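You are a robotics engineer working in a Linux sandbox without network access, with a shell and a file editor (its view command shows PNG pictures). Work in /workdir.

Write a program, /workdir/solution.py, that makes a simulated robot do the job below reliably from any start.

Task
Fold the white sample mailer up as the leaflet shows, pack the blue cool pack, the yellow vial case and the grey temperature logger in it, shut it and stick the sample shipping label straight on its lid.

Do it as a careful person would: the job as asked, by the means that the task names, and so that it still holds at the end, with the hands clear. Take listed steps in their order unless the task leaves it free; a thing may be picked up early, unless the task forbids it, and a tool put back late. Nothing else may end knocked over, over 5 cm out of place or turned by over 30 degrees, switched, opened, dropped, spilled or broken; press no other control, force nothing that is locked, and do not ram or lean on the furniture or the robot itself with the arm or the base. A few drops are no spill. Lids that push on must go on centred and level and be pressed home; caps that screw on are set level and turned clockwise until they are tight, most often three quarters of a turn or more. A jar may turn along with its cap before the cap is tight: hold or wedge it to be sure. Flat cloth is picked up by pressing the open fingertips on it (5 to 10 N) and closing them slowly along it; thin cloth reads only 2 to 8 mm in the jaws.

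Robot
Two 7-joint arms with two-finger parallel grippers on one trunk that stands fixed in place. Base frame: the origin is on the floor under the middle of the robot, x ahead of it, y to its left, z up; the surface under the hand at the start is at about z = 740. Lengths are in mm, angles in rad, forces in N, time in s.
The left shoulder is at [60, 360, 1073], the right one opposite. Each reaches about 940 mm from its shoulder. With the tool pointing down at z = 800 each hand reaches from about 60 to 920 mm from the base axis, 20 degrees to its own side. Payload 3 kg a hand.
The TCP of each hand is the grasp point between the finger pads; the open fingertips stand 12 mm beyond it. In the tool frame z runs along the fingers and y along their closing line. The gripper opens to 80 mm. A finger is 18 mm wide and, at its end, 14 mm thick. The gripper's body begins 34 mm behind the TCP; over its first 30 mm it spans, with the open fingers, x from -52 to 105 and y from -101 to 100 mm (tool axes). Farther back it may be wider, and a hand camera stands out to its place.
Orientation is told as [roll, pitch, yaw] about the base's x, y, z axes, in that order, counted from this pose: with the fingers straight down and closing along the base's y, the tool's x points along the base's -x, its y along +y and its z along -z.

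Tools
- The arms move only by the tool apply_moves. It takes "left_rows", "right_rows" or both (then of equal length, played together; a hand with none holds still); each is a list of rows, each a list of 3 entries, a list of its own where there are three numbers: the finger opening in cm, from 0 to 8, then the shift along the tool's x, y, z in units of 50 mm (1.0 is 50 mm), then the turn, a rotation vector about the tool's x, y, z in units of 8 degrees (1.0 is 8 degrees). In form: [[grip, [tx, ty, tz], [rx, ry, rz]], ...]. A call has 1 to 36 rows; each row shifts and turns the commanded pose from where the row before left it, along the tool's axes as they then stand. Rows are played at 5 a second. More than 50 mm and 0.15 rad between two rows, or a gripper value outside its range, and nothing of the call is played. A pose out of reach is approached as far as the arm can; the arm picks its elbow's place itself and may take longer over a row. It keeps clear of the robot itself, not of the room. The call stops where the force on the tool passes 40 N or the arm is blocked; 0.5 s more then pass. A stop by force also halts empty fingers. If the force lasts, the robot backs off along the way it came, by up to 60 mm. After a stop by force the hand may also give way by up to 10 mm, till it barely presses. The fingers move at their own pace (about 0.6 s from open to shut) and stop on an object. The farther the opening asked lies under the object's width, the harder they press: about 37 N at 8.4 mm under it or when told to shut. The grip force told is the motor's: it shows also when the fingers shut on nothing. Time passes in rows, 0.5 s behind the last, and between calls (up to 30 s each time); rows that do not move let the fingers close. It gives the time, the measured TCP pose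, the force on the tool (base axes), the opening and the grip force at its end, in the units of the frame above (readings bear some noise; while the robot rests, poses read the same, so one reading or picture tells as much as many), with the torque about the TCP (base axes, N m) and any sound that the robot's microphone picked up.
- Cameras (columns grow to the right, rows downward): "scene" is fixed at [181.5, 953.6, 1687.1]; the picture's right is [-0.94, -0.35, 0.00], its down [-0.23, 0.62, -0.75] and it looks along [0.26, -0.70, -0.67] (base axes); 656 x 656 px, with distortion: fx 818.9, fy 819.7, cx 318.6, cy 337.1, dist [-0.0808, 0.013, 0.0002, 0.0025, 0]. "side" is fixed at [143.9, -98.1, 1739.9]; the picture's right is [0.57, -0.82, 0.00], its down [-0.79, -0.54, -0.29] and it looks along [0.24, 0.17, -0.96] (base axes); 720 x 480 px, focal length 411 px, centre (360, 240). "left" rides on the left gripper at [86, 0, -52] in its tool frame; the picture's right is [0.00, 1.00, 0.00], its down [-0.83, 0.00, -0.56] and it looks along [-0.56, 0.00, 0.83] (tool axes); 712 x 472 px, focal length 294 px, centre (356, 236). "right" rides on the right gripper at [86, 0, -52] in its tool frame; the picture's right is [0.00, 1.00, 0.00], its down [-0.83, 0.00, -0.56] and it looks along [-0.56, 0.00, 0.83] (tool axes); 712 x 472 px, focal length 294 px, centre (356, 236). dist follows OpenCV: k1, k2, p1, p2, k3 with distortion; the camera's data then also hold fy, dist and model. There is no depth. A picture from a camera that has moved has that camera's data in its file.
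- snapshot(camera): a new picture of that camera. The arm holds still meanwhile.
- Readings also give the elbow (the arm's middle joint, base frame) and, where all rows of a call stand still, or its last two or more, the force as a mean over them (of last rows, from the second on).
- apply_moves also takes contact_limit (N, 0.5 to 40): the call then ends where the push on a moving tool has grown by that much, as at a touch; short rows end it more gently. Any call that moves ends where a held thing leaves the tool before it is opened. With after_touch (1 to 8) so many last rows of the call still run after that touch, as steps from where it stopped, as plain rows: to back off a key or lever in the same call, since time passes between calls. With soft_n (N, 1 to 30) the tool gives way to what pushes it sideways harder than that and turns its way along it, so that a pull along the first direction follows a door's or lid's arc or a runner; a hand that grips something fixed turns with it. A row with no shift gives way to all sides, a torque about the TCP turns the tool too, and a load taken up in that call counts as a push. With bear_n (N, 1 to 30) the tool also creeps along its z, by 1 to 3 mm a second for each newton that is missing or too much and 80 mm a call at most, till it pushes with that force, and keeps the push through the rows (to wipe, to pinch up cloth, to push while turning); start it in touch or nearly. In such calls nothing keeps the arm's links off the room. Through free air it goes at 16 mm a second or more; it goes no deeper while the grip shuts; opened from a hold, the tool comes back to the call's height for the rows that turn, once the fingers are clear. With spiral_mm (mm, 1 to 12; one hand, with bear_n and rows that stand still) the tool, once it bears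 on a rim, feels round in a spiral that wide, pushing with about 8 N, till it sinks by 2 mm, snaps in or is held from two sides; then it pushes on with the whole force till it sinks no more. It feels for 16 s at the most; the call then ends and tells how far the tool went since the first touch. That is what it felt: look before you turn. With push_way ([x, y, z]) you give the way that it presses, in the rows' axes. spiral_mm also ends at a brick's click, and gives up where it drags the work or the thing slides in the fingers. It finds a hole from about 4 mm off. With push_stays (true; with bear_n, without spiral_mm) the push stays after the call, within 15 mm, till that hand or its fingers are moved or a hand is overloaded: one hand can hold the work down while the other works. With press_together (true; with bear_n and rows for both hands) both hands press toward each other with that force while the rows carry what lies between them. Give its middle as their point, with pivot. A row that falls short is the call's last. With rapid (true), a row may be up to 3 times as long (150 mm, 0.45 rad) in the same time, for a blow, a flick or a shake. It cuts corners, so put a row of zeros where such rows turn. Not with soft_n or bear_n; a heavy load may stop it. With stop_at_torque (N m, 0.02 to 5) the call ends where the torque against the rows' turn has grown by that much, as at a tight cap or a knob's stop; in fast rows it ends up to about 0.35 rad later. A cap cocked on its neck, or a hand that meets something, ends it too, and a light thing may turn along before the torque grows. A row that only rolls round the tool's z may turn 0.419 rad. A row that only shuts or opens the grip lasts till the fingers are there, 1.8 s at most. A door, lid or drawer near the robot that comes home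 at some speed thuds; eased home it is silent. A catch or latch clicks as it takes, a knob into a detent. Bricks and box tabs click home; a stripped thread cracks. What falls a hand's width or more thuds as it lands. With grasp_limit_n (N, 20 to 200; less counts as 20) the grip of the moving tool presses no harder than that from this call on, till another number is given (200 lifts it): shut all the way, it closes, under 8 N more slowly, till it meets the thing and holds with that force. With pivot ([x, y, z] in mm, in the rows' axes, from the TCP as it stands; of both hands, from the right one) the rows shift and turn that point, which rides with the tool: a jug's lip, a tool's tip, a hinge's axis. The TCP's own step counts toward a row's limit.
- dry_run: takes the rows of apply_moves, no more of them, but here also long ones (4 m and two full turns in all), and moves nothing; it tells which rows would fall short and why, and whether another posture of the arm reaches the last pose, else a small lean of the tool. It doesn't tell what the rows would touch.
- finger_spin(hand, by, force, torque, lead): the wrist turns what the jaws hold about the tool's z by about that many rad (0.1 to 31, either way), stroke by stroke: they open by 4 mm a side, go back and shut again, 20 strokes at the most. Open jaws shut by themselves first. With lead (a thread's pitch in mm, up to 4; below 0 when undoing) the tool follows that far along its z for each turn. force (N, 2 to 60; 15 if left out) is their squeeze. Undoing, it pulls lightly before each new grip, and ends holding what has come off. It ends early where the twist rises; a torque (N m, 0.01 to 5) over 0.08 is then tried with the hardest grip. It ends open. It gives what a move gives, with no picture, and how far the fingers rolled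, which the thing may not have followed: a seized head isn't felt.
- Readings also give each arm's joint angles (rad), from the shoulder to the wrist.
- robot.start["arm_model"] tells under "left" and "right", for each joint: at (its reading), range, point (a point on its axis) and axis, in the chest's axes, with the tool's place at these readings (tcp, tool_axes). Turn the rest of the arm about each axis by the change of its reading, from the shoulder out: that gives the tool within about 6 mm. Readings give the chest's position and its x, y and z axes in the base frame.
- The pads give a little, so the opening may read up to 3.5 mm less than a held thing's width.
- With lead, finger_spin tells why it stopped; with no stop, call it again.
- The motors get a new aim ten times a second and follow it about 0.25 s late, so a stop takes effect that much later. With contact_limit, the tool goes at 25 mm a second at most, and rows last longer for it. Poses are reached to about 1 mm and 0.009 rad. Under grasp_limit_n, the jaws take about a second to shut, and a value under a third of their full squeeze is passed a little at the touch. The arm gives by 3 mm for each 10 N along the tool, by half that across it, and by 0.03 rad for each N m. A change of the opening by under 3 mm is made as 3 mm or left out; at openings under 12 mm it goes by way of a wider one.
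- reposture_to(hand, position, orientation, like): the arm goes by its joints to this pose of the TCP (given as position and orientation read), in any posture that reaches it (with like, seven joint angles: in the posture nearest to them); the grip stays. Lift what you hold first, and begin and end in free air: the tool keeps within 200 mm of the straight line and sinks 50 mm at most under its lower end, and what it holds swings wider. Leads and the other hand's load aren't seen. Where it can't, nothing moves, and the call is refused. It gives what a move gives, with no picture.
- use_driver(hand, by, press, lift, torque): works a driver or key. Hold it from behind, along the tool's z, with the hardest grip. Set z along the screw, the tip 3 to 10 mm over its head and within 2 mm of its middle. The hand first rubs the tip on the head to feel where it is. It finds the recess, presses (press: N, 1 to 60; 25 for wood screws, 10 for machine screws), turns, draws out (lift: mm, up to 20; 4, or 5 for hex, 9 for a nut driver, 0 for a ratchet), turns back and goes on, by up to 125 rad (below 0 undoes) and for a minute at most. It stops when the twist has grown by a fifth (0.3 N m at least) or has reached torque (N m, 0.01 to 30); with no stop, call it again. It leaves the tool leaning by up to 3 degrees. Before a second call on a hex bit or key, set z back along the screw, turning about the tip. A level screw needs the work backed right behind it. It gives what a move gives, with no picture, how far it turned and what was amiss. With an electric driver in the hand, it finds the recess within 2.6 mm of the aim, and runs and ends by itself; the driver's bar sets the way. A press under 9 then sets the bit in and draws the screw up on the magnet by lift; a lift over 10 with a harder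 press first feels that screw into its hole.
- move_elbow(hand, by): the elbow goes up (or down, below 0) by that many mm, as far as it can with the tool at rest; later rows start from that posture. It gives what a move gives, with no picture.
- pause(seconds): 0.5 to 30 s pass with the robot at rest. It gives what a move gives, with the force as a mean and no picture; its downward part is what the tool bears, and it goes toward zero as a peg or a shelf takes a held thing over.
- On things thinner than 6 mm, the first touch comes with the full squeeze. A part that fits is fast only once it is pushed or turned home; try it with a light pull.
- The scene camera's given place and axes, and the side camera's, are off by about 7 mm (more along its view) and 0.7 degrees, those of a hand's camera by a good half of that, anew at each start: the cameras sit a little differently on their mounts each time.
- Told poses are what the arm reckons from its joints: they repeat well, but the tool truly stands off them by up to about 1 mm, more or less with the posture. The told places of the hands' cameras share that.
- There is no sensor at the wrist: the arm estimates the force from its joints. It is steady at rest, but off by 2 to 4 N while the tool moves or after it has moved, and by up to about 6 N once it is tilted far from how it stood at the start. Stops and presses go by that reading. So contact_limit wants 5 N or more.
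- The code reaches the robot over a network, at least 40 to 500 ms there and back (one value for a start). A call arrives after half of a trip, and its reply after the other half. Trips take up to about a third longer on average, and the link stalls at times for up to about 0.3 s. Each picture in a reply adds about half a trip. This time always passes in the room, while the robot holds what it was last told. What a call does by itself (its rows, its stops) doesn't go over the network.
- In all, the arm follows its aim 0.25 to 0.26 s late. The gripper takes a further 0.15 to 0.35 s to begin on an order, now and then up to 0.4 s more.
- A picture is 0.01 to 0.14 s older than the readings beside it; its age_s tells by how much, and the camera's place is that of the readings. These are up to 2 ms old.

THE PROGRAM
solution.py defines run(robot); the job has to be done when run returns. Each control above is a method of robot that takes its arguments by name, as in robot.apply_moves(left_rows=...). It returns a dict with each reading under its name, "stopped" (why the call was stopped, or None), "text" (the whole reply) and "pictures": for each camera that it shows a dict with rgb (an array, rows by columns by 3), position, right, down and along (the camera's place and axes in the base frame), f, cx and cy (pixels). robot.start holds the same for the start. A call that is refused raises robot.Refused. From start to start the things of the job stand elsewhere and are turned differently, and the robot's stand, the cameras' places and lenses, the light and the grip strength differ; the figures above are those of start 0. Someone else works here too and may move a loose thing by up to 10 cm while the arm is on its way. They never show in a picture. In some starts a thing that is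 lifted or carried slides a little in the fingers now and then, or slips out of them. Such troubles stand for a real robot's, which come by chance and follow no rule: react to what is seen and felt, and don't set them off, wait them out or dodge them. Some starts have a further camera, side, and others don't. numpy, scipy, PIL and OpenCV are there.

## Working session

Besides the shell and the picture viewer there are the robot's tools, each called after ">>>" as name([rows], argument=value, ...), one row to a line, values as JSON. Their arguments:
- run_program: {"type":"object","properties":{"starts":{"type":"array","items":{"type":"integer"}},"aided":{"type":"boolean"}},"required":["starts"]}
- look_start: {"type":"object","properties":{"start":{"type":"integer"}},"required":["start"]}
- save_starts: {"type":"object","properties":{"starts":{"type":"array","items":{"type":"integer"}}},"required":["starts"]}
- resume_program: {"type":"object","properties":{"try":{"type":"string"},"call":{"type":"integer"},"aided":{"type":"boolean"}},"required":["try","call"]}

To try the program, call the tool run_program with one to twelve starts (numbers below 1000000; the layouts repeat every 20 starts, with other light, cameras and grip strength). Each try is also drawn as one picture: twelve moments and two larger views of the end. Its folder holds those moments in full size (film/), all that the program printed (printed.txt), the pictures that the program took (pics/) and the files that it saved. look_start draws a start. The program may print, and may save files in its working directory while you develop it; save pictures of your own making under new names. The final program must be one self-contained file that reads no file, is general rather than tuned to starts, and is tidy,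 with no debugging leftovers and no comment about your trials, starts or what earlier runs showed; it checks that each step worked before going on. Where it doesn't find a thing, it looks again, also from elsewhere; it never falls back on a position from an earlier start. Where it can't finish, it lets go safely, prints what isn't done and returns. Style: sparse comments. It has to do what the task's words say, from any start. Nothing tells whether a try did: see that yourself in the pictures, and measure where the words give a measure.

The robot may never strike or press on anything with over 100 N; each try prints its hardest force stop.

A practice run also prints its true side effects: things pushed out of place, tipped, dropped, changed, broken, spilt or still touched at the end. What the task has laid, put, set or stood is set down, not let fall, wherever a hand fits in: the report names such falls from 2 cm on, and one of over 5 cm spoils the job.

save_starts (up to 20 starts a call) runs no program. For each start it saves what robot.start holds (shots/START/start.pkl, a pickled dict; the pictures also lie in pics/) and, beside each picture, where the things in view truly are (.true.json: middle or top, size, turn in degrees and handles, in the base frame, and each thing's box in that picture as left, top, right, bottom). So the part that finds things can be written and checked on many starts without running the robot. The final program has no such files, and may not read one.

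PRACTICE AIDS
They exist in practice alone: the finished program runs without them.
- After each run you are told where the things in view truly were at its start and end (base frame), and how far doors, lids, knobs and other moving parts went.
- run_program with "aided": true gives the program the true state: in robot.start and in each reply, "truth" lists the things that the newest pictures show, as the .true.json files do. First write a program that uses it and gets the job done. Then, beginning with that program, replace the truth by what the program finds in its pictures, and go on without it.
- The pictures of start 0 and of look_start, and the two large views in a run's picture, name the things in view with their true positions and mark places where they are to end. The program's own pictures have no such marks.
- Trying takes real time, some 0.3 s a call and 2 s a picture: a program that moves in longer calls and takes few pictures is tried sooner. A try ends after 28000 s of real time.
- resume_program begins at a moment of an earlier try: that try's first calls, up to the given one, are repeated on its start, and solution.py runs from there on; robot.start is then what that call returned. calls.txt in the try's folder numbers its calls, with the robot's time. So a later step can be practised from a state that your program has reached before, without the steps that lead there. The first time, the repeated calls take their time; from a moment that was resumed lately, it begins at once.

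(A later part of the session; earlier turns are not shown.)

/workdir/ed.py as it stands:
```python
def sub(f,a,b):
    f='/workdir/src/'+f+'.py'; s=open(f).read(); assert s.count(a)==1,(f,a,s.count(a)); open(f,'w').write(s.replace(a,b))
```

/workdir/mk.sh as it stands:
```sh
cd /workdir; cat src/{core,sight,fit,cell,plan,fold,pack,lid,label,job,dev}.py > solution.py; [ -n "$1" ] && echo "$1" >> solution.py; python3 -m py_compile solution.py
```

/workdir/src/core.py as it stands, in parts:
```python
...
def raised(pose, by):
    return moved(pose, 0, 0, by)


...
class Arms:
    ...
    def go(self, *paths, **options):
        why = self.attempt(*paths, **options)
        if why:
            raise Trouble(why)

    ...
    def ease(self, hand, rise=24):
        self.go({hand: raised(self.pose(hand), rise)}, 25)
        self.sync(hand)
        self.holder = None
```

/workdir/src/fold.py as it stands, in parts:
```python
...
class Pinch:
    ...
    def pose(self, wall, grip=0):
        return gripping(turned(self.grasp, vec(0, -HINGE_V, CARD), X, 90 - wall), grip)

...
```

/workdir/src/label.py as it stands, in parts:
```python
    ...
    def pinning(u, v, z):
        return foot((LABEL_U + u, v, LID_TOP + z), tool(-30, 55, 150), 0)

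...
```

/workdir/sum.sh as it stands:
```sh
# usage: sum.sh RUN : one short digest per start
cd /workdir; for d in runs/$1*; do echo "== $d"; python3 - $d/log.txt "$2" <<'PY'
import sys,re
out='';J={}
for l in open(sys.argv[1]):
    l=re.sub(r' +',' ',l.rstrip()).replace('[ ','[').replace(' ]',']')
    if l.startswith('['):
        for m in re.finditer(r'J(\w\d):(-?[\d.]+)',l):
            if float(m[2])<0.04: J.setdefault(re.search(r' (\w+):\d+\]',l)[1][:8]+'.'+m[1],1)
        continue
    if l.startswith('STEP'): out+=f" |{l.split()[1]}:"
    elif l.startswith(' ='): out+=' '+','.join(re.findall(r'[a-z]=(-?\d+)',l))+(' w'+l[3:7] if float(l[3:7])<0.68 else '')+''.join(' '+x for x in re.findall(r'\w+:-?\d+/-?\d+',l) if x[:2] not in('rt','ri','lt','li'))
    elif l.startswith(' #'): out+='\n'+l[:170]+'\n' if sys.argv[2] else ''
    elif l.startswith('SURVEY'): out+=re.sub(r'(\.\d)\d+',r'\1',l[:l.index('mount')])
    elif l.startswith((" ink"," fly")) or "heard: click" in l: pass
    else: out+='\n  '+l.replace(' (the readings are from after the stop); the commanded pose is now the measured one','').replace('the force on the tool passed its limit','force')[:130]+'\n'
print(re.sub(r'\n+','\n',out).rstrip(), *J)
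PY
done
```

```bash
cd /workdir; python3 - <<'E'
from ed import sub
sub('label','''        cell.go({'left': [raised(cell.pose('left'), 11), pinning(0, v, 10)]}, 60)
''','''        if cell.pushes:
            cell.ease('left', 16)
        cell.go({'left': pinning(0, v, 11)}, 60)
''')
E
bash mk.sh; cat src/plan.py src/pack.py
```

```text
class Block(NamedTuple):
    middle: np.ndarray
    axes: np.ndarray
    half: np.ndarray


def block(place, *ranges, lean=0):
    low, high = vec(*ranges).T
    return Block(placed(rot(X, lean) @ (low + high) / 2, place), rot(Z, place[2]) @ rot(X, lean), (high - low) / 2)


def cloud(*boxes):
    return np.vstack([np.stack(np.meshgrid(*[span(a, b, 13) for a, b in ranges]), -1).reshape(-1, 3) for ranges in boxes])


def room(points, blocks):
    """The least distance from the points to the blocks, below zero if they overlap."""
    gaps = [np.abs((points - b.middle) @ b.axes) - b.half for b in blocks]
    return min((np.linalg.norm(np.maximum(d, 0), axis=1) + np.minimum(d.max(1), 0)).min() for d in gaps)


PALM = cloud(((-30, 30), (-101, 101), (-112, -34)), ((-52, -30), (-16, 16), (-79, -45)),
             ((30, 106), (-12, 12), (-80, -50)), ((-60, 60), (-60, 60), (-250, -112)))
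BLANK = [((-217, 217), (-58, 58), (0, 3)), ((-143, 143), (-114, 217), (0, 3)), ((-78, 78), (217, 276), (0, 3))]
STANDING = ((-135, 135), (-60, 100), (0, 225))
OPEN_BOX = [((-98, 98), (-60, 62), (0, 62)), ((-135, 135), (50, 100), (55, 225))]


def hand_room(pose, place, blocks):
    p, R, grip = pose
    fingers = cloud(*[((-9, 9), (s * grip / 2, s * (grip / 2 + 15)), (-34, TIP)) for s in (-1, 1)])
    return room(placed(p + np.vstack([PALM, fingers]) @ R.T, place), blocks)


def fixtures(cell):
    feeder = spot(cell.feeder)
    return [block(feeder, (-60, 60), (-17, 102), (0, 76)), block(feeder, (-36, 36), (-41, 0), (70, 80)),
            block(spot(cell.leaflet), (-215, 215), (-3, 40), (0, 300), lean=-26.6)]


def loose(cell, but=None):
    return [block(spot(place), *ITEMS[name].ranges) for name, place in cell.places.items() if name != but]


def choose_places(cell):
    """Where the blank is to hang over the edge and where the box is to stand, with room for the hands beside the feeder."""
    feeder = placed(cloud(FEEDER.ranges, ((-35, 35), (-40, 0), (75, 75))), spot(cell.feeder))

    def beside(x, y, *sweeps):
        return next(p for p in ((x, b, -90) for b in count(y, 5)) if room(feeder, [block(p, *s, (0, 90)) for s in sweeps]) > 12)

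    def unease(place):
        x, y, _ = place
        return max(0, 560 - np.hypot(x - 60, y - 360)) + 0.5 * max(0, np.hypot(x - 60, y + 360) - 670) + max(0, 490 - x) + 0.1 * abs(x - near)

    near = cell.edge + 93
    cell.start = beside(near, 40 if near < 370 else 0, ((0, 303), (-60, 45)), ((0, 235), (-120, 280)))
    homes = [beside(x, -20, ((0, 372), (-42, 26)), ((0, 302), (-120, 220))) for x in np.arange(near, 561, 5)]
    behind, leaflet = cloud(((-170, 170), (100, 216), (45, 45))), fixtures(cell)[-1:]
    cell.home = min((home for home in homes if room(placed(behind, home), leaflet) > 8), key=unease, default=cell.start)


def route(cell):
    """The stages that slide the blank to its start: the notch that the right hand takes, and the places passed."""
    (x, y, yaw), stages, blocks = spot(cell.box), [], fixtures(cell)
    while True:
        turn, options = wrap(cell.start[2] - yaw), []
        for su, sv in ((1, 1), (1, -1), (-1, 1), (-1, -1)):
            skew = wrap(yaw + np.degrees(np.arctan2(-58.5 * sv, -143 * su)) - 90)
            part = np.clip(skew + turn, -70, 70) - skew
            if abs(skew) > 74:
                continue
            a, b = (max(cell.start[0], cell.edge + 22 + 154 * abs(sin(s))) for s in (skew, skew + part))
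            places = [(x + (a - x) * t, y + (cell.start[1] - y) * t, yaw) for t in (0, 0.5)]
            places += [(a + (b - a) * t, cell.start[1], yaw + part * t) for t in span(0, 1, 8 / max(abs(part), 8))]
            cost, headings = 5 * abs(turn - part) + 0.2 * abs(skew), {}
            for hand, s in SIDE.items():
                def trouble(heading):
                    gap = min(hand_room(notch((s * su, s * sv), heading, 6, 0), place, blocks) for place in places[::2])
                    return 10 * max(0, 20 - gap) + max(30, abs(wrap(yaw + part / 2 + heading - 180 - 30 * s)))
                headings[hand] = min((0, 90, 180, 270), key=trouble)
                cost += trouble(headings[hand])
            options.append((cost, (su, sv), headings, places))
        stages.append(min(options, key=lambda option: option[0])[1:])
        x, y, yaw = stages[-1][-1][-1]
        if abs(wrap(cell.start[2] - yaw)) < 1 or len(stages) > 3:
            return stages


def notch(corner, heading, out, z):
    """Shut fingers in the notch between an ear and a side wall, their lowest corner against the card."""
    su, sv = corner
    R = tool(heading, 12, np.degrees(np.arctan2(-sv, -su)))
    x, y, _ = np.sign(R.T @ vec(-su, -sv, 0))
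    return at((su * (143 + out), sv * (58.5 + out), z), R, 0, 9 * x, 14 * y)


def slide_blank(cell):
    """Cages the flat blank between two opposite notches and slides it through one stage."""
    corner, headings, places = route(cell)[0]

    def cage(out, z):
        return {h: notch(s * vec(*corner), headings[h], out, z) for h, s in SIDE.items()}

    def shifted(pose, x, y, yaw):
        return turned(pose, 0 * Z, Z, yaw - cell.yaw, cell.local((x, y, TABLE)))

    cell.go({h: [cage(25, 200)[h], cage(6, 110)[h]] for h in HANDS})
    for hand in HANDS:
        cell.glance(hand)
    cell.go(cage(6, 6), 120)
    cell.go(cage(6, -2), 6)
    cell.go(cage(0, -0.6), 10)
    cell.box.update(zip(PLACE, places[-1]))
    if not cell.attempt({h: [shifted(pose, *place) for place in places[1:]] for h, pose in cage(0, -0.6).items()}, 40, 12):
        cell.frame(*places[-1])
        cell.attempt(cage(5, 0), 20)
    cell.trails = {h: [] for h in HANDS}
    cell.go({h: raised(cell.pose(h), 150) for h in HANDS})


def work_area(cell):
    """What the blank and the fingers will sweep at the height of the items."""
    passed = [place for *_, places in route(cell) for place in places]
    return [block(cell.start, (-232, 232), (-120, 300), (0, 25)), block(cell.start, (0, 295), (-20, 20), (0, 25)),
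            block(cell.home, (-240, 240), (-90, 120), (0, 25)),
            *[block(place, *ranges) for place in passed for ranges in BLANK + [((-185, 185), (-100, 100), (0, 25))]]]


AHEAD = 14
SLOTS = {'cool pack': (-1, -16, 6), 'vial case': (1, 24, 2), 'logger': (0, 2, 0)}


class Grasp(NamedTuple):
    cost: float
    gap: float
    hand: str
    pose: tuple
    width: float


def backed(pose, by):
    return pose[0] - by * pose[1][:, 2], pose[1], pose[2]


def strain(hand, pose, place):
    """How far an arm is from being at ease in a pose that is told in a thing's frame."""
    x, y, _ = placed(backed(pose, 210)[0], place)
    distance, heading = np.hypot(x - 60, y + 360 * SIDE[hand]), place[2] + split(pose[1], hand)[3]
    return (max(0, distance - 700) + 4 * max(0, distance - 775, 335 - distance)
            + max(0, abs(wrap(heading - 180 - 30 * SIDE[hand])) - 60) + 0.2 * max(0, SIDE[hand] * y))


def grasps(name, place, blocks, plain):
    """The ways to take an item that keep clear of the blocks, best first; the plain ones suit packing."""
    length, width, _ = np.ptp(ITEMS[name].ranges, axis=1)
    ways = [(heading, 0, AHEAD, width) for heading in (0, 180)]
    if not plain:
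        for lean in (0, 14, 25, -15, -30, -42):
            ways += [(heading, lean, ahead, width) for heading in (0, 180) for ahead in (AHEAD, 0)]
            ways += [(heading, lean, 0, length) for heading in (90, 270) if length < 73]
    found = []
    for heading, lean, ahead, across in ways:
        pose = foot((ahead * cos(heading), ahead * sin(heading), 7 - abs(lean) / 10), tool(heading, lean, heading), min(80, across + 24))
        gap = min(hand_room(backed(pose, by), place, blocks) for by in (0, 45))
        cost = 6 * max(0, 20 - gap) + abs(lean) + 40 * (across > width)
        found += [Grasp(cost + strain(hand, pose, place), gap, hand, pose, across) for hand in HANDS if gap > 4]
    return sorted(found, key=lambda grasp: grasp.cost)


def descent(pose):
    return [raised(backed(pose, 100), 120), backed(pose, 100), pose]


def take(cell, name, grasp):
    """Looks at an item from close by and grips it."""
    hand, pose, before = grasp.hand, grasp.pose, cell.places.pop(name)
    cell.travel({hand: descent(pose)[0]}, 240)
    if not cell.reaches(hand, descent(pose)):
        cell.fly(hand, *descent(pose))
    cell.go({hand: gripping(descent(pose)[1], 80)})
    cell.sync(hand)
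    worth, now = locate(ITEMS[name], before, [cell.snap(hand)], (15, 15), (-8, 0, 8), 5)
    if worth < 0.6 or np.hypot(now['x'] - before['x'], now['y'] - before['y']) > 12:
        raise Trouble(f'the {name} is not where it was')
    cell.frame(*spot(now))
    cell.go({hand: backed(pose, 35)}, 120)
    cell.go({hand: pose}, 25, contact_limit=12)
    cell.go({hand: gripping(pose, 0)}, wait=4, grasp_limit_n=25)
    if abs(cell.opening(hand) + 1 - grasp.width) > 5:
        raise Trouble(f'the fingers missed the {name}')


def bring(cell, grasp, path, speed):
    cell.bring(grasp.hand, path, grasp.width - 8, speed)


def gets_at(cell, name, grasp, *onward):
    """Takes the other hand away and tells whether this one reaches the item; the work frame is then the item's."""
    other = OTHER[grasp.hand]
    cell.frame(*spot(cell.box)[:2], -90)
    cell.travel({other: at((SIDE[other] * 330, -40, 260), sided(other, -90), 80)}, 240)
    cell.frame(*spot(cell.places[name]))
    return cell.reaches(grasp.hand, [lifted(cell.pose(grasp.hand), 240), *descent(grasp.pose), *onward])


def around(cell, name):
    """What a hand that goes for an item has to keep clear of."""
    return fixtures(cell) + loose(cell, name) + [block(spot(cell.box), *ranges) for ranges in OPEN_BOX if cell.locked]


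def suits(cell, name, place, area, margin, ease):
    """Whether an item at this place is out of the way, and can later be taken for packing."""
    others = fixtures(cell) + loose(cell, name) + [block(cell.home, *STANDING)]
    return room(placed(cloud(ITEMS[name].ranges), place), area) > margin and any(
        grasp.gap > margin and strain(grasp.hand, grasp.pose, place) < ease for grasp in grasps(name, place, others, True))


def set_aside(cell, name, area):
    """Moves an item to the nearest spot that suits it."""
    x, y, yaw = spot(cell.places[name])
    blocks, shape = around(cell, name), cloud(ITEMS[name].ranges)
    spots = [(a, b, yaw) for a in np.arange(cell.edge + 65, cell.edge + 400, 20) for b in np.arange(-480, 521, 20)]
    spots.sort(key=lambda p: np.hypot(p[0] - x, p[1] - y) + 2 * max(0, abs(p[1]) - 420))
    good = (p for p in spots if room(placed(shape, p), blocks) > 24 and suits(cell, name, p, area, 20, 40))
    for goal in islice(good, 12):
        for grasp in grasps(name, (x, y, yaw), blocks, False)[:8]:
            cell.frame(x, y, yaw)
            there = moved(grasp.pose, *cell.local((*goal[:2], TABLE)))
            if hand_room(grasp.pose, goal, blocks) < 10 or strain(grasp.hand, grasp.pose, goal) > 150:
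                continue
            if not gets_at(cell, name, grasp, raised(there, 80), there):
                continue
            between = [(x + (goal[0] - x) * t, y + (goal[1] - y) * t, yaw) for t in span(0, 1, 0.1)]
            low = all(min(hand_room(raised(grasp.pose, 26), p, blocks), room(placed(shape + 26 * Z, p), blocks)) > 4 for p in between)
            take(cell, name, grasp)
            there, lift = moved(grasp.pose, *cell.local((*goal[:2], TABLE))), 28 if low else 85
            bring(cell, grasp, [raised(grasp.pose, lift), raised(there, lift), raised(there, 8)], 100)
            cell.places[name] = dict(x=goal[0], y=goal[1], yaw=cell.yaw)
            cell.attempt({grasp.hand: gripping(there, 0)}, 20, contact_limit=12)
            cell.go({grasp.hand: gripping(cell.pose(grasp.hand), grasp.pose[2])}, wait=3)
            cell.go({grasp.hand: [backed(there, 45), raised(backed(there, 45), 170)]})
            return
    raise GiveUp(f'there is no way to move the {name}')


def in_the_way(cell):
    area = work_area(cell)
    return [name for name, place in cell.places.items() if not suits(cell, name, spot(place), area, 7, 80)]


def clear_bench(cell):
    def effort(name):
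        return min((g.cost for g in grasps(name, spot(cell.places[name]), around(cell, name), False)), default=np.inf)

    set_aside(cell, min(in_the_way(cell), key=effort), work_area(cell))


def packing_grasp(cell, name):
    """A grasp that suits packing; to get one the box is drawn away from an item beside it, or the item is moved."""
    for _ in range(3):
        for grasp in grasps(name, spot(cell.places[name]), around(cell, name), True):
            if gets_at(cell, name, grasp):
                return grasp
        item = vec(*spot(cell.places[name])[:2])
        away = spot(cell.box)[:2] - item
        if np.linalg.norm(away) < 205:
            cell.frame(*spot(cell.box))
            carry(cell, (*np.maximum(item + 220 * unit(away), (cell.start[0], -np.inf)), -90))
            cell.look()
        else:
            set_aside(cell, name, [block(spot(cell.box), *STANDING)])
    raise GiveUp(f'there is no way to grip the {name}')


def pack(cell, name):
    """Lays an item across the floor; those at the sides go in tilted, so that the hand clears the walls."""
    side, u, nudge = SLOTS[name]
    grasp = packing_grasp(cell, name)
    hand, width = grasp.hand, grasp.width + 1.5
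    take(cell, name, grasp)
    bring(cell, grasp, [raised(grasp.pose, 86)], 80)
    cell.frame(*spot(cell.box))
    if side:
        edge = vec(u, 0, 4.5)
        down = turned(at(edge + (side * width / 2, -AHEAD, 7), tool(-90), 0), edge, -side * Y, 19)
    else:
        down = at((u, -AHEAD, 22.5), tool(-90), 0)
    over = moved(down, -side * 10, -10, 92 - down[0][2] + TIP)
    (across, v, z), R, _ = cell.pose(hand)
    wide = np.sign(across) * max(abs(across), 265) if v > -40 else across
    bring(cell, grasp, [(vec(wide, v, z), R, 0), (vec(wide, -35, z), tool(-90), 0), (over[0] - 10 * Y, tool(-90), 0), over], 120)
    bring(cell, grasp, [moved(down, -side * 6, 0, 15)], 60)
    cell.attempt({hand: down}, 20, contact_limit=12)
    cell.go({hand: gripping(cell.pose(hand), width + 7)}, wait=3)
    if nudge:
        cell.go({hand: [gripping(cell.pose(hand), gap) for gap in span(width + 4, width - 2 * nudge, 3)]}, wait=2)
        cell.go({hand: gripping(cell.pose(hand), width + 7)}, wait=3)
    cell.go({hand: gripping(over, width + 7)}, 60)
    cell.go({hand: at((SIDE[hand] * 60, -70, 200), tool(-90), 80)})
```

>>> run_program(starts=[104,105,106,107], aided=true)

```text
start 104: the program ran to its end; ended at 1525 s after 696 calls; force stops 4, the hardest at 51 N; side effects: none; picture: runs/092_start104/film.png
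truly, at the start (base frame, mm): white sample mailer middle [574.0, 123.0, 741.0], turned -81.0 degrees; blue cool pack middle [521.0, 375.0, 748.0], turned -79.0 degrees; white sample mailer inside top [578.0, 123.0, 743.0], turned -81.0 degrees; yellow vial case middle [675.0, 420.0, 749.0], turned -104.0 degrees; grey temperature logger middle [626.0, -238.0, 748.0], turned 97.0 degrees; sample shipping label middle [699.0, -197.0, 815.0], turned -102.0 degrees; label feeder middle [741.0, -205.0, 777.0], turned -102.0 degrees; white sample mailer right inner wall middle [603.0, -62.0, 741.0], turned to 0.0 degrees (shut 90.0, open 0.0); white sample mailer right wall top middle [598.0, -30.0, 741.0], turned to 0.0 degrees (shut 90.0, open 0.0); white sample mailer right outer wall middle [593.0, 2.0, 741.0], turned to -0.0 degrees (shut 90.0, open 0.0); white sample mailer right back ear middle [675.0, 23.0, 741.0], turned to 0.0 degrees (shut 90.0, open 0.0); white sample mailer right front ear middle [509.0, -4.0, 741.0], turned to -0.0 degrees (shut 90.0, open 0.0); white sample mailer right lid wing middle [758.0, 48.0, 741.0], turned to 0.0 degrees (shut 90.0, open 0.0); white sample mailer left inner wall middle [544.0, 307.0, 741.0], turned to -0.0 degrees (shut 90.0, open 0.0); white sample mailer left front ear middle [472.0, 223.0, 741.0], turned to -0.0 degrees (shut 90.0, open 0.0); white sample mailer left wall top middle [549.0, 275.0, 741.0], turned to -0.0 degrees (shut 90.0, open 0.0)
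truly, at the end (base frame, mm): white sample mailer middle [732.0, 217.0, 741.0], turned -71.0 degrees; blue cool pack middle [721.0, 262.0, 751.0], turned 16.0 degrees; white sample mailer inside top [736.0, 219.0, 743.0], turned -71.0 degrees; yellow vial case middle [764.0, 174.0, 752.0], turned 20.0 degrees; grey temperature logger middle [751.0, 216.0, 751.0], turned 20.0 degrees; sample shipping label middle [699.0, -197.0, 815.0], turned -102.0 degrees; white sample mailer tuck flap middle [680.0, 199.0, 877.0], turned to -6.4 degrees (shut 90.0, open 0.0); white sample mailer left lid wing middle [702.0, 295.0, 813.0], turned to 88.0 degrees (shut 90.0, open 0.0); white sample mailer right lid wing middle [757.0, 140.0, 813.0], turned to 93.0 degrees (shut 90.0, open 0.0); white sample mailer left wall top middle [702.0, 302.0, 799.0], turned to 91.0 degrees (shut 90.0, open 0.0); white sample mailer right wall top middle [762.0, 132.0, 800.0], turned to 88.2 degrees (shut 90.0, open 0.0); white sample mailer lid middle [742.0, 221.0, 830.0], turned to 55.4 degrees (shut 90.0, open 0.0); white sample mailer right front ear middle [733.0, 122.0, 769.0], turned to 89.5 degrees (shut 90.0, open 0.0); white sample mailer left back ear middle [732.0, 313.0, 769.0], turned to 89.5 degrees (shut 90.0, open 0.0); white sample mailer left outer wall middle [701.0, 306.0, 771.0], turned to 89.5 degrees (shut 90.0, open 0.0); white sample mailer left inner wall middle [703.0, 299.0, 771.0], turned to 88.3 degrees (shut 90.0, open 0.0)
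truly, parts that move: white sample mailer right inner wall turns from 90 (shut) to 0 (open) degrees: 0 at the start, 0 to 107.9 on the way, 91 at the end; white sample mailer right wall top turns from 90 (shut) to 0 (open) degrees: 0 at the start, -0.2 to 98.2 on the way, 88.2 at the end; white sample mailer right outer wall turns from 90 (shut) to 0 (open) degrees: -0 at the start, -0 to 90.5 on the way, 89.5 at the end; white sample mailer right back ear turns from 90 (shut) to 0 (open) degrees: 0 at the start, -1.6 to 133.2 on the way, 89.5 at the end; white sample mailer right front ear turns from 90 (shut) to 0 (open) degrees: -0 at the start, -0 to 147.7 on the way, 89.5 at the end; white sample mailer right lid wing turns from 90 (shut) to 0 (open) degrees: 0 at the start, 0 to 161.7 on the way, 93 at the end; white sample mailer left inner wall turns from 90 (shut) to 0 (open) degrees: -0 at the start, -0 to 109.1 on the way, 88.3 at the end; white sample mailer left front ear turns from 90 (shut) to 0 (open) degrees: -0 at the start, -0.6 to 147 on the way, 89.5 at the end
GIVEUP folding the left wing and the tuck flap moving the mailer failed 4 times

start 105: the program ran to its end; ended at 1183 s after 554 calls; force stops 0; side effects: none; picture: runs/092_start105/film.png
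truly, at the start (base frame, mm): white sample mailer middle [409.0, -113.0, 741.0], turned -84.0 degrees; blue cool pack middle [373.0, 233.0, 748.0], turned -92.0 degrees; white sample mailer inside top [413.0, -113.0, 743.0], turned -84.0 degrees; yellow vial case middle [599.0, 146.0, 749.0], turned 143.0 degrees; grey temperature logger middle [414.0, -431.0, 748.0], turned 45.0 degrees; sample shipping label middle [504.0, -383.0, 815.0], turned -67.0 degrees; label feeder middle [544.0, -367.0, 777.0], turned -67.0 degrees; mailer leaflet middle [871.0, 38.0, 873.0], turned -92.0 degrees; white sample mailer right inner wall middle [429.0, -299.0, 741.0], turned to 0.0 degrees (shut 90.0, open 0.0); white sample mailer right wall top middle [425.0, -267.0, 741.0], turned to 0.0 degrees (shut 90.0, open 0.0); white sample mailer right back ear middle [505.0, -218.0, 741.0], turned to 0.0 degrees (shut 90.0, open 0.0); white sample mailer right outer wall middle [422.0, -235.0, 741.0], turned to -0.0 degrees (shut 90.0, open 0.0); white sample mailer right lid wing middle [589.0, -198.0, 741.0], turned to 0.0 degrees (shut 90.0, open 0.0); white sample mailer left lid wing middle [567.0, 8.0, 741.0], turned to 0.0 degrees (shut 90.0, open 0.0); white sample mailer right front ear middle [337.0, -237.0, 741.0], turned to -0.0 degrees (shut 90.0, open 0.0); white sample mailer tuck flap middle [657.0, -86.0, 741.0], turned to -0.0 degrees (shut 90.0, open 0.0)
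truly, at the end (base frame, mm): white sample mailer middle [557.0, 89.0, 741.0], turned -91.0 degrees; blue cool pack middle [560.0, 134.0, 751.0], turned -3.0 degrees; white sample mailer inside top [561.0, 89.0, 743.0], turned -91.0 degrees; yellow vial case middle [553.0, 43.0, 752.0], turned -179.0 degrees; grey temperature logger middle [555.0, 89.0, 751.0], turned -1.0 degrees; sample shipping label middle [552.0, 72.0, 799.0], turned -90.0 degrees; white sample mailer left wall top middle [559.0, 180.0, 800.0], turned to 88.7 degrees (shut 90.0, open 0.0); white sample mailer right wall top middle [556.0, -1.0, 800.0], turned to 89.6 degrees (shut 90.0, open 0.0); white sample mailer left lid wing middle [559.0, 168.0, 776.0], turned to 100.5 degrees (shut 90.0, open 0.0); white sample mailer right lid wing middle [557.0, 9.0, 776.0], turned to 94.6 degrees (shut 90.0, open 0.0); white sample mailer left outer wall middle [559.0, 183.0, 771.0], turned to 89.5 degrees (shut 90.0, open 0.0); white sample mailer right outer wall middle [556.0, -4.0, 771.0], turned to 89.5 degrees (shut 90.0, open 0.0); white sample mailer left front ear middle [527.0, 180.0, 769.0], turned to 89.5 degrees (shut 90.0, open 0.0); white sample mailer left inner wall middle [559.0, 176.0, 771.0], turned to 90.6 degrees (shut 90.0, open 0.0); white sample mailer right front ear middle [524.0, 0.0, 769.0], turned to 89.5 degrees (shut 90.0, open 0.0); white sample mailer right inner wall middle [556.0, 3.0, 771.0], turned to 89.7 degrees (shut 90.0, open 0.0)
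truly, parts that move: white sample mailer right inner wall turns from 90 (shut) to 0 (open) degrees: 0 at the start, 0 to 106.9 on the way, 89.7 at the end; white sample mailer right wall top turns from 90 (shut) to 0 (open) degrees: 0 at the start, -0.3 to 99.3 on the way, 89.6 at the end; white sample mailer right back ear turns from 90 (shut) to 0 (open) degrees: 0 at the start, -2 to 143.7 on the way, 89.5 at the end; white sample mailer right outer wall turns from 90 (shut) to 0 (open) degrees: -0 at the start, -0 to 90.4 on the way, 89.5 at the end; white sample mailer right lid wing turns from 90 (shut) to 0 (open) degrees: 0 at the start, -0.3 to 159.8 on the way, 94.6 at the end; white sample mailer left lid wing turns from 90 (shut) to 0 (open) degrees: 0 at the start, 0 to 172 on the way, 100.5 at the end; white sample mailer right front ear turns from 90 (shut) to 0 (open) degrees: -0 at the start, -0 to 147.7 on the way, 89.5 at the end; white sample mailer tuck flap turns from 90 (shut) to 0 (open) degrees: -0 at the start, -0 to 114 on the way, 88 at the end
DONE

start 106: the program ran to its end; ended at 1094 s after 492 calls; force stops 0; side effects: none; picture: runs/092_start106/film.png
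truly, at the start (base frame, mm): white sample mailer middle [579.0, -152.0, 741.0], turned -80.0 degrees; blue cool pack middle [547.0, 238.0, 748.0], turned 97.0 degrees; white sample mailer inside top [582.0, -152.0, 743.0], turned -80.0 degrees; yellow vial case middle [758.0, 78.0, 749.0], turned -4.0 degrees; grey temperature logger middle [585.0, -486.0, 748.0], turned -52.0 degrees; sample shipping label middle [690.0, -371.0, 815.0], turned -94.0 degrees; white sample mailer right front ear middle [516.0, -280.0, 741.0], turned to -0.0 degrees (shut 90.0, open 0.0); white sample mailer right inner wall middle [611.0, -336.0, 741.0], turned to 0.0 degrees (shut 90.0, open 0.0); white sample mailer right wall top middle [605.0, -305.0, 741.0], turned to 0.0 degrees (shut 90.0, open 0.0); white sample mailer left back ear middle [642.0, -25.0, 741.0], turned to 0.0 degrees (shut 90.0, open 0.0); white sample mailer left inner wall middle [546.0, 32.0, 741.0], turned to 0.0 degrees (shut 90.0, open 0.0); white sample mailer left lid wing middle [728.0, -21.0, 741.0], turned to 0.0 degrees (shut 90.0, open 0.0); white sample mailer right outer wall middle [600.0, -273.0, 741.0], turned to -0.0 degrees (shut 90.0, open 0.0); white sample mailer left wall top middle [552.0, 0.0, 741.0], turned to 0.0 degrees (shut 90.0, open 0.0); white sample mailer front wall middle [495.0, -167.0, 741.0], turned to 0.0 degrees (shut 90.0, open 0.0); white sample mailer left outer wall middle [557.0, -32.0, 741.0], turned to -0.0 degrees (shut 90.0, open 0.0)
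truly, at the end (base frame, mm): white sample mailer middle [597.0, 72.0, 741.0], turned -38.0 degrees; blue cool pack middle [577.0, 97.0, 751.0], turned -128.0 degrees; white sample mailer inside top [600.0, 75.0, 743.0], turned -38.0 degrees; yellow vial case middle [654.0, 46.0, 752.0], turned 52.0 degrees; grey temperature logger middle [624.0, 74.0, 751.0], turned 52.0 degrees; sample shipping label middle [690.0, -371.0, 815.0], turned -94.0 degrees; white sample mailer tuck flap middle [573.0, 40.0, 878.0], turned to 57.8 degrees (shut 90.0, open 0.0); white sample mailer left lid wing middle [538.0, 123.0, 828.0], turned to 100.7 degrees (shut 90.0, open 0.0); white sample mailer lid middle [610.0, 88.0, 841.0], turned to 40.9 degrees (shut 90.0, open 0.0); white sample mailer left wall top middle [526.0, 127.0, 800.0], turned to 88.8 degrees (shut 90.0, open 0.0); white sample mailer right lid wing middle [665.0, 25.0, 828.0], turned to 89.7 degrees (shut 90.0, open 0.0); white sample mailer left back ear middle [545.0, 152.0, 769.0], turned to 89.5 degrees (shut 90.0, open 0.0); white sample mailer left outer wall middle [523.0, 129.0, 771.0], turned to 89.5 degrees (shut 90.0, open 0.0); white sample mailer left inner wall middle [529.0, 125.0, 771.0], turned to 90.4 degrees (shut 90.0, open 0.0); white sample mailer right wall top middle [669.0, 17.0, 800.0], turned to 89.5 degrees (shut 90.0, open 0.0); white sample mailer front wall middle [563.0, 27.0, 770.0], turned to 90.6 degrees (shut 90.0, open 0.0)
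truly, parts that move: white sample mailer right front ear turns from 90 (shut) to 0 (open) degrees: -0 at the start, -0 to 143.8 on the way, 89.5 at the end; white sample mailer right inner wall turns from 90 (shut) to 0 (open) degrees: 0 at the start, 0 to 109.1 on the way, 89.8 at the end; white sample mailer right wall top turns from 90 (shut) to 0 (open) degrees: 0 at the start, -0.2 to 98.7 on the way, 89.5 at the end; white sample mailer left back ear turns from 90 (shut) to 0 (open) degrees: 0 at the start, -1.7 to 146.2 on the way, 89.5 at the end; white sample mailer left inner wall turns from 90 (shut) to 0 (open) degrees: 0 at the start, 0 to 109.6 on the way, 90.4 at the end; white sample mailer left lid wing turns from 90 (shut) to 0 (open) degrees: 0 at the start, 0 to 172 on the way, 100.7 at the end; white sample mailer right outer wall turns from 90 (shut) to 0 (open) degrees: -0 at the start, -0 to 90.3 on the way, 89.5 at the end; white sample mailer left wall top turns from 90 (shut) to 0 (open) degrees: 0 at the start, 0 to 98.8 on the way, 88.8 at the end
GIVEUP shutting the lid moving the mailer failed 4 times

start 107: the program ran to its end; ended at 1238 s after 639 calls; force stops 0; side effects: none; picture: runs/092_start107/film.png
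truly, at the start (base frame, mm): white sample mailer middle [423.0, -65.0, 741.0], turned -65.0 degrees; blue cool pack middle [331.0, 261.0, 748.0], turned 144.0 degrees; white sample mailer inside top [427.0, -63.0, 743.0], turned -65.0 degrees; yellow vial case middle [623.0, 226.0, 749.0], turned -119.0 degrees; grey temperature logger middle [459.0, -360.0, 748.0], turned 135.0 degrees; sample shipping label middle [585.0, -297.0, 815.0], turned -121.0 degrees; label feeder middle [622.0, -319.0, 777.0], turned -121.0 degrees; white sample mailer right inner wall middle [503.0, -233.0, 741.0], turned to 0.0 degrees (shut 90.0, open 0.0); white sample mailer left lid wing middle [533.0, 102.0, 741.0], turned to 0.0 degrees (shut 90.0, open 0.0); white sample mailer right wall top middle [490.0, -205.0, 741.0], turned to 0.0 degrees (shut 90.0, open 0.0); white sample mailer left back ear middle [450.0, 75.0, 741.0], turned to 0.0 degrees (shut 90.0, open 0.0); white sample mailer right outer wall middle [476.0, -175.0, 741.0], turned to -0.0 degrees (shut 90.0, open 0.0); white sample mailer right front ear middle [397.0, -205.0, 741.0], turned to -0.0 degrees (shut 90.0, open 0.0); white sample mailer right back ear middle [549.0, -132.0, 741.0], turned to 0.0 degrees (shut 90.0, open 0.0); white sample mailer left wall top middle [357.0, 75.0, 741.0], turned to 0.0 degrees (shut 90.0, open 0.0); white sample mailer lid middle [576.0, 8.0, 741.0], turned to -0.0 degrees (shut 90.0, open 0.0)
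truly, at the end (base frame, mm): white sample mailer middle [485.0, 70.0, 741.0], turned -91.0 degrees; blue cool pack middle [483.0, 114.0, 751.0], turned 178.0 degrees; white sample mailer inside top [489.0, 70.0, 743.0], turned -91.0 degrees; yellow vial case middle [482.0, 24.0, 752.0], turned -180.0 degrees; grey temperature logger middle [485.0, 70.0, 751.0], turned 178.0 degrees; sample shipping label middle [475.0, 51.0, 798.0], turned -92.0 degrees; white sample mailer left wall top middle [487.0, 160.0, 800.0], turned to 88.7 degrees (shut 90.0, open 0.0); white sample mailer right wall top middle [483.0, -20.0, 800.0], turned to 89.6 degrees (shut 90.0, open 0.0); white sample mailer right lid wing middle [484.0, -12.0, 776.0], turned to 91.3 degrees (shut 90.0, open 0.0); white sample mailer left lid wing middle [488.0, 148.0, 776.0], turned to 99.6 degrees (shut 90.0, open 0.0); white sample mailer left outer wall middle [488.0, 163.0, 771.0], turned to 89.5 degrees (shut 90.0, open 0.0); white sample mailer right outer wall middle [483.0, -24.0, 771.0], turned to 89.5 degrees (shut 90.0, open 0.0); white sample mailer left front ear middle [456.0, 161.0, 769.0], turned to 89.5 degrees (shut 90.0, open 0.0); white sample mailer right front ear middle [451.0, -19.0, 769.0], turned to 89.5 degrees (shut 90.0, open 0.0); white sample mailer left inner wall middle [487.0, 156.0, 771.0], turned to 90.6 degrees (shut 90.0, open 0.0); white sample mailer right inner wall middle [483.0, -17.0, 771.0], turned to 89.7 degrees (shut 90.0, open 0.0)
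truly, parts that move: white sample mailer right inner wall turns from 90 (shut) to 0 (open) degrees: 0 at the start, 0 to 108.1 on the way, 89.7 at the end; white sample mailer left lid wing turns from 90 (shut) to 0 (open) degrees: 0 at the start, 0 to 172 on the way, 99.6 at the end; white sample mailer right wall top turns from 90 (shut) to 0 (open) degrees: 0 at the start, -0.3 to 98.9 on the way, 89.6 at the end; white sample mailer left back ear turns from 90 (shut) to 0 (open) degrees: 0 at the start, -1.3 to 145.2 on the way, 89.5 at the end; white sample mailer right outer wall turns from 90 (shut) to 0 (open) degrees: -0 at the start, -0 to 90.4 on the way, 89.5 at the end; white sample mailer right front ear turns from 90 (shut) to 0 (open) degrees: -0 at the start, -0 to 146 on the way, 89.5 at the end; white sample mailer right back ear turns from 90 (shut) to 0 (open) degrees: 0 at the start, -1.4 to 147.4 on the way, 89.5 at the end; white sample mailer left wall top turns from 90 (shut) to 0 (open) degrees: 0 at the start, 0 to 98.7 on the way, 88.7 at the end
DONE
```

```bash
cd /workdir; bash sum.sh 092; cat src/lid.py
```

```text
== runs/092_start104
 |-1:SURVEY 401.9 [574.7 122.3 -80.9] start [494.9 115. -90.] home [559.9 180. -90.]  |0:
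  clearing the bench: the fingers missed the logger
 |1:   78 |2: 78,37 |3: 78,1 |4: 78 78,72,86,87 |5: 77,65,79,87 |6: 26 |7: 79,78,16,-0,-0 79,77,15,-0,-0 lfe:87/76 79,77,15,4,0 lfe:87/74
   ! 354 stopped in row 6 (right hand): the held thing left the tool; the commanded pose is now the measured one
 90,91,88,90,89 lfe:87/71 |8:
   ! 377 stopped in row 9 (right hand): the held thing left the tool; the commanded pose is now the measured one
  creasing the left wall: the load slipped out of the fingers
 2 lfe:87/71 7 lfe:87/74 16 29 |9: 91,90,90,89,88 |10:  |11:  |12:  |13: 0,96 |14:
   ! 576 right hand OOR: row 8 (row 8: the arm is stretched; short by 9.0 mm and 0.0 rad)
  folding the left wing and the tuck flap: out of reach, approached as far as the arm can: row 8 (row 8: the arm is stretched; short
   ! 595 right hand OOR: row 1 (row 1: the arm is stretched; short by 10.0 mm and 0.0 rad)
 -1,95,-1
  moving the mailer: the fingers missed the front wall
   fit reach 14 worth 0.39 [579.1 175.2 -101.3]
   fit reach 154 worth 0.64 [612.6 175.8 -78.3]
   fit reach 14 worth 0.60 [613. 176.1 -78.2]
 91 l:1/12 lw:95/87
  moving the mailer: the mailer is not where it was
   fit reach 14 worth 0.34 [624.6 187.1 -77.3]
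   fit reach 154 worth 0.60 [665. 198. -74.4]
   fit reach 14 worth 0.55 [665.7 198.1 -74.6]
   fit reach 14 worth 0.62 [665.4 197.9 -74.7]
 91 w0.62 l:3/39 t:23/1 lw:96/87
   ! 655 stopped in row 5 (right hand): force at 40 N
  moving the mailer: stopped in row 5 (right hand): force at 40 N
   ! 658 stopped in row 3 (right hand): force at 49 N
   fit reach 14 worth 0.40 [670.6 201.1 -71.7]
   fit reach 154 worth 0.53 [698.9 209.4 -71.4]
   fit reach 14 worth 0.59 [698. 210.1 -71.5]
 94 w0.62 l:8/54 t:23/1
   ! 677 stopped in row 5 (right hand): force at 46 N
  moving the mailer: stopped in row 5 (right hand): force at 46 N
   ! 680 stopped in row 3 (right hand): force at 51 N
   fit reach 14 worth 0.46 [711.6 211.6 -69.2]
   fit reach 154 worth 0.49 [739.8 218.7 -64.]
 94 w0.62 l:8/55 t:23/-6
  GIVEUP folding the left wing and the tuck flap moving the mailer failed 4 times
== runs/092_start105
 |-1:SURVEY 301.4 [408.8 -113. -83.8] start [394.4 0. -90.] home [554.4 95. -90.]  |0:
   ! 40 stopped in row 5 (left hand): the held thing left the tool; the commanded pose is now the measured one
  clearing the bench: the load slipped out of the fingers
 |1:  
   ! 89 right hand OOR: row 11 (row 11: the arm would meet the other arm; short by 6.0 mm and 0.0 rad)
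 75 |2: 76,39 |3: 79,1 |4: 76 75,74,86,87 |5: 76,72,86,88 |6: 31 |7:
   ! 248 stopped in row 8 (right hand): the held thing left the tool; the commanded pose is now the measured one
 94,90,90,90,88 |8: 29 |9: 92,90,90,91,88 |10:  |11:  |12:  |13: 2,96 |14: 1,98,49 |15: 92,88 |16:
   refused 483 reposture_to it found no way there; nothing moved inspect_label lay_label
   refused 485 reposture_to it found no way there; nothing moved inspect_label lay_label
   refused 487 reposture_to it found no way there; nothing moved inspect_label lay_label
 92 |17: 91
  DONE fly.r6 __init__.r7
== runs/092_start106
 |-1:SURVEY 400.9 [578.5 -152.7 -80.] start [494. 0. -90.] home [494. 5. -90.]  |0: |1:   76 |2: 76,37 |3: 78,1 |4: 76,73,88,87 |5: 76,72,87,85 |6: 28 |7:
   ! 226 stopped in row 6 (right hand): the held thing left the tool; the commanded pose is now the measured one
 88,91,90,90,88 |8: 20 |9:
   ! 277 stopped in row 6 (left hand): the held thing left the tool; the commanded pose is now the measured one
 91,90,89,90,89 |10:  |11:  |12:  |13: 1,96 |14: 1,98,51 |15:
  moving the mailer: the fingers missed the front wall
   fit reach 14 worth 0.45 [503.4 5.4 -84.7]
   fit reach 154 worth 0.63 [528.9 9.5 -66.6]
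   fit reach 14 worth 0.61 [528.6 9.7 -67.]
 91 l:3/13 t:66/58
  moving the mailer: the fingers missed the front wall
   fit reach 14 worth 0.34 [537.1 20.7 -62.4]
   fit reach 154 worth 0.59 [583.8 55. -44.5]
   fit reach 14 worth 0.57 [584.2 55.4 -43.7]
 91 l:17/41 t:112/58
  moving the mailer: the mailer is not where it was
 92 l:17/41 t:112/58
  moving the mailer: the mailer is not where it was
 116 f:116/91 l:17/41 t:112/58
  GIVEUP shutting the lid moving the mailer failed 4 times lift_bac.r6 release.r6
== runs/092_start107
 |-1:SURVEY 251.3 [423.5 -65.1 -64.8] start [344.4 40. -90.] home [489.4 75. -90.]  |0:
   ! 38 stopped in row 7 (left hand): the force on the tool changed by as much as was asked; the commanded pose now lies on the row'
  clearing the bench: stopped in row 7 (left hand): the force on the tool changed by as much as was asked; the commanded pose now li
 |1:  
   ! 97 right hand OOR: row 6 (row 6: the arm would meet the robot's body; short by 3.0 mm and 0.07 rad)
   ! 109 right hand OOR: row 11 (row 11: the arm would meet the other arm; short by 12.0 mm and 0.0 rad)
  folding the front wall: out of reach, approached as far as the arm can: row 11 (row 11: the arm would meet the other arm; short by
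   ! 110 right hand OOR: row 1 (row 1: the arm would meet the other arm; short by 12.0 mm and 0.0 rad)
   ! 131 right hand OOR: row 2 (row 2: the arm would meet the other arm; short by 4.0 mm and 0.017 rad)
   ! 132 right hand OOR: row 1 (row 1: the arm would meet the other arm; short by 11.0 mm and 0.017 rad)
   ! 133 right hand OOR: row 1 (row 1: the arm would meet the other arm; short by 10.0 mm and 0.0 rad)
   ! 134 right hand OOR: row 1 (row 1: the arm would meet the other arm; short by 10.0 mm and 0.0 rad)
   ! 135 right hand OOR: row 1 (row 1: the arm would meet the other arm; short by 11.0 mm and 0.0 rad)
   ! 136 right hand OOR: row 1 (row 1: the arm would meet the other arm; short by 17.0 mm and 0.0 rad)
 77 |2: 76,38 |3:
   fit reach 14 worth 0.59 [350. 38. -88.3]
   fit reach 154 worth 0.59 [350.1 39.3 -88.2]
   fit reach 14 worth 0.59 [349.9 38.1 -88.3]
 78,1 w0.63 |4: 76 76,72,87,85 |5: 76,72,88,86 |6: 27 |7:
   ! 325 stopped in row 8 (right hand): the held thing left the tool; the commanded pose is now the measured one
 88,91,89,89,88 |8: 8 25 |9:
   ! 396 stopped in row 6 (left hand): the held thing left the tool; the commanded pose is now the measured one
 88,91,91,90,89 |10:  |11:  |12:  |13: -0,96 |14: 0,97,49 |15: 91,87 |16: 90 |17: 90
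  DONE carry.l4


LID_HINGE = vec(0, HINGE_V, 59.5)


def astride_lid(hand, gap, grip=None):
    """Fingers from the side, the rear one flat behind the upright lid."""
    return at((SIDE[hand] * 56, HINGE_V + 2.5 - gap / 2, 104), sided(hand, 180, 78, 0), gap if grip is None else grip)


def bend_wing(cell, hand):
    """Sweeps a wing in against the lid and leaves the fingers astride both. Returns the other hand's pinch."""
    s, R = SIDE[hand], astride_lid(hand, 80)[1]

    def pushing(a):
        point = vec(s * 82, HINGE_V, 104) + np.interp(a, (45, 110), (36, 32)) * vec(s * cos(a), -sin(a), 0)
        return against(point, vec(s * sin(a), cos(a), 0), R, 80, finger=-Y)

    cell.go({hand: aside(hand, -90)})
    pinch = Pinch(cell, OTHER[hand], 23, 5)
    pinch.steady()
    cell.go({hand: moved(pushing(-25), s * 45, 0, 130)})
    cell.sync(hand)
    cell.go({hand: [moved(pushing(-25), s * 40, 0, 0), pushing(-25)]}, 150)
    cell.go({hand: [pushing(a) for a in (-10, *range(0, 136, 15), 145)]}, 40)
    gap = HINGE_V + 42.5 - cell.pose(hand)[0][1]
    cell.go({hand: [moved(astride_lid(hand, k), 0, k - gap, 0) for k in span(80, gap, 8)]}, 25)
    return pinch


def leave_wing(cell, hand):
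    pose = moved(astride_lid(hand, 70), 0, 4, 0)
    cell.go({hand: pose}, 35)
    cell.go({hand: [moved(pose, SIDE[hand] * 50, 0, 0), moved(pose, SIDE[hand] * 120, 0, 30)]}, 60)


def fold_right_wing(cell):
    pinch = bend_wing(cell, 'right')
    cell.go({'right': astride_lid('right', 14)}, 10)
    cell.dwell(8)
    leave_wing(cell, 'right')
    pinch.release()


def fold_left_wing_and_tuck(cell):
    """The left hand folds its wing, and holds the lid by it while the right hand folds the tuck flap."""
    def pushing(a):
        return against(vec(30, HINGE_V - 35 * sin(a), 169.5 + 35 * cos(a)), vec(0, cos(a), sin(a)), tool(0), 80, finger=-Y)

    bend_wing(cell, 'left').release()
    cell.go({'right': [moved(pushing(-20), 60, -120, 60), raised(pushing(-20), 50), pushing(-20), pushing(-5)]})
    cell.attempt({'left': astride_lid('left', 7, 0)}, 15, wait=1, grasp_limit_n=25)
    cell.go({'right': [pushing(a) for a in (15, 30, 45, 60, 75, 90, 105, 115)]}, 50)
    cell.go({'left': astride_lid('left', 20), 'right': [raised(pushing(115), 25), raised(pushing(115), 90)]}, 80)
    leave_wing(cell, 'left')
    cell.go({'right': at((150, -60, 260), tool(0), 80)})


def shut_lid(cell):
    """Tips the lid forward, squeezes its flap under it to pass behind the front wall, and presses it home."""
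    def axes(a):
        return vec(0, -sin(a), cos(a)), vec(0, cos(a), sin(a))

    def pushing(a, gap, r, lean=0):
        (up, out), R = axes(a), tool(0, lean, -90)
        return at(LID_HINGE + r * up + CARD * out, R, gap, y=np.sign(R[1, 1]) * gap / 2)

    def tucking(a, tuck, reach, lean=25):
        (up, out), (down, ahead), R = axes(a), axes(a + tuck), tool(0, lean, -90)
        front = 110 * up + reach * down + CARD * ahead
        gap = (CARD - front @ out) / (axes(lean)[1] @ out)
        return at(LID_HINGE + front, R, gap, y=-np.sign(R[1, 1]) * gap / 2)

    start = cell.box['lid'] + cell.box['back'] - 90
    cell.go({'left': [wall_top('left', 90, 150, 60), wall_top('left', 0, 72, 60)], 'right': at((150, -60, 260), tool(0), 80)})
    cell.go({'left': wall_top('left', 0, 60, 60)}, 12)
    cell.bear('left', 16)
    cell.go({'right': raised(pushing(start - 8, 80, 97), 80)})
    cell.sync('right')
    cell.go({'right': pushing(start - 8, 80, 97)}, 100)
    cell.go({'right': [pushing(a, 80, 97) for a in span(start, 56, 12)]}, 40)
    cell.go({'right': [pushing(56, gap, 97) for gap in (70, 60, 50, 44)]}, 25)
    for stage in ((56, 65, 34, 0), (56, 80, 34, 8), (56, 95, 34, 16), (57, 116, 34), (62, 117, 33), (67, 113, 31), (72, 105, 27)):
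        cell.attempt({'right': tucking(*stage)}, 20)
    cell.attempt({'right': pushing(73, 70, 85, 25)}, 30)
    for stage in ((78, 70, 88, 16), (84, 70, 90, 10), (90, 70, 92, 10), (92, 70, 94, 10)):
        cell.attempt({'right': pushing(*stage)}, 15)
    cell.attempt({'right': raised(pushing(90, 70, 96, 10), -7)}, 10)
    cell.dwell(9)
    cell.ease('right', 30)
    cell.ease('left')
    cell.go({'left': wall_top('left', 90, 150, 60), 'right': raised(cell.pose('right'), 100)}, 100)
```

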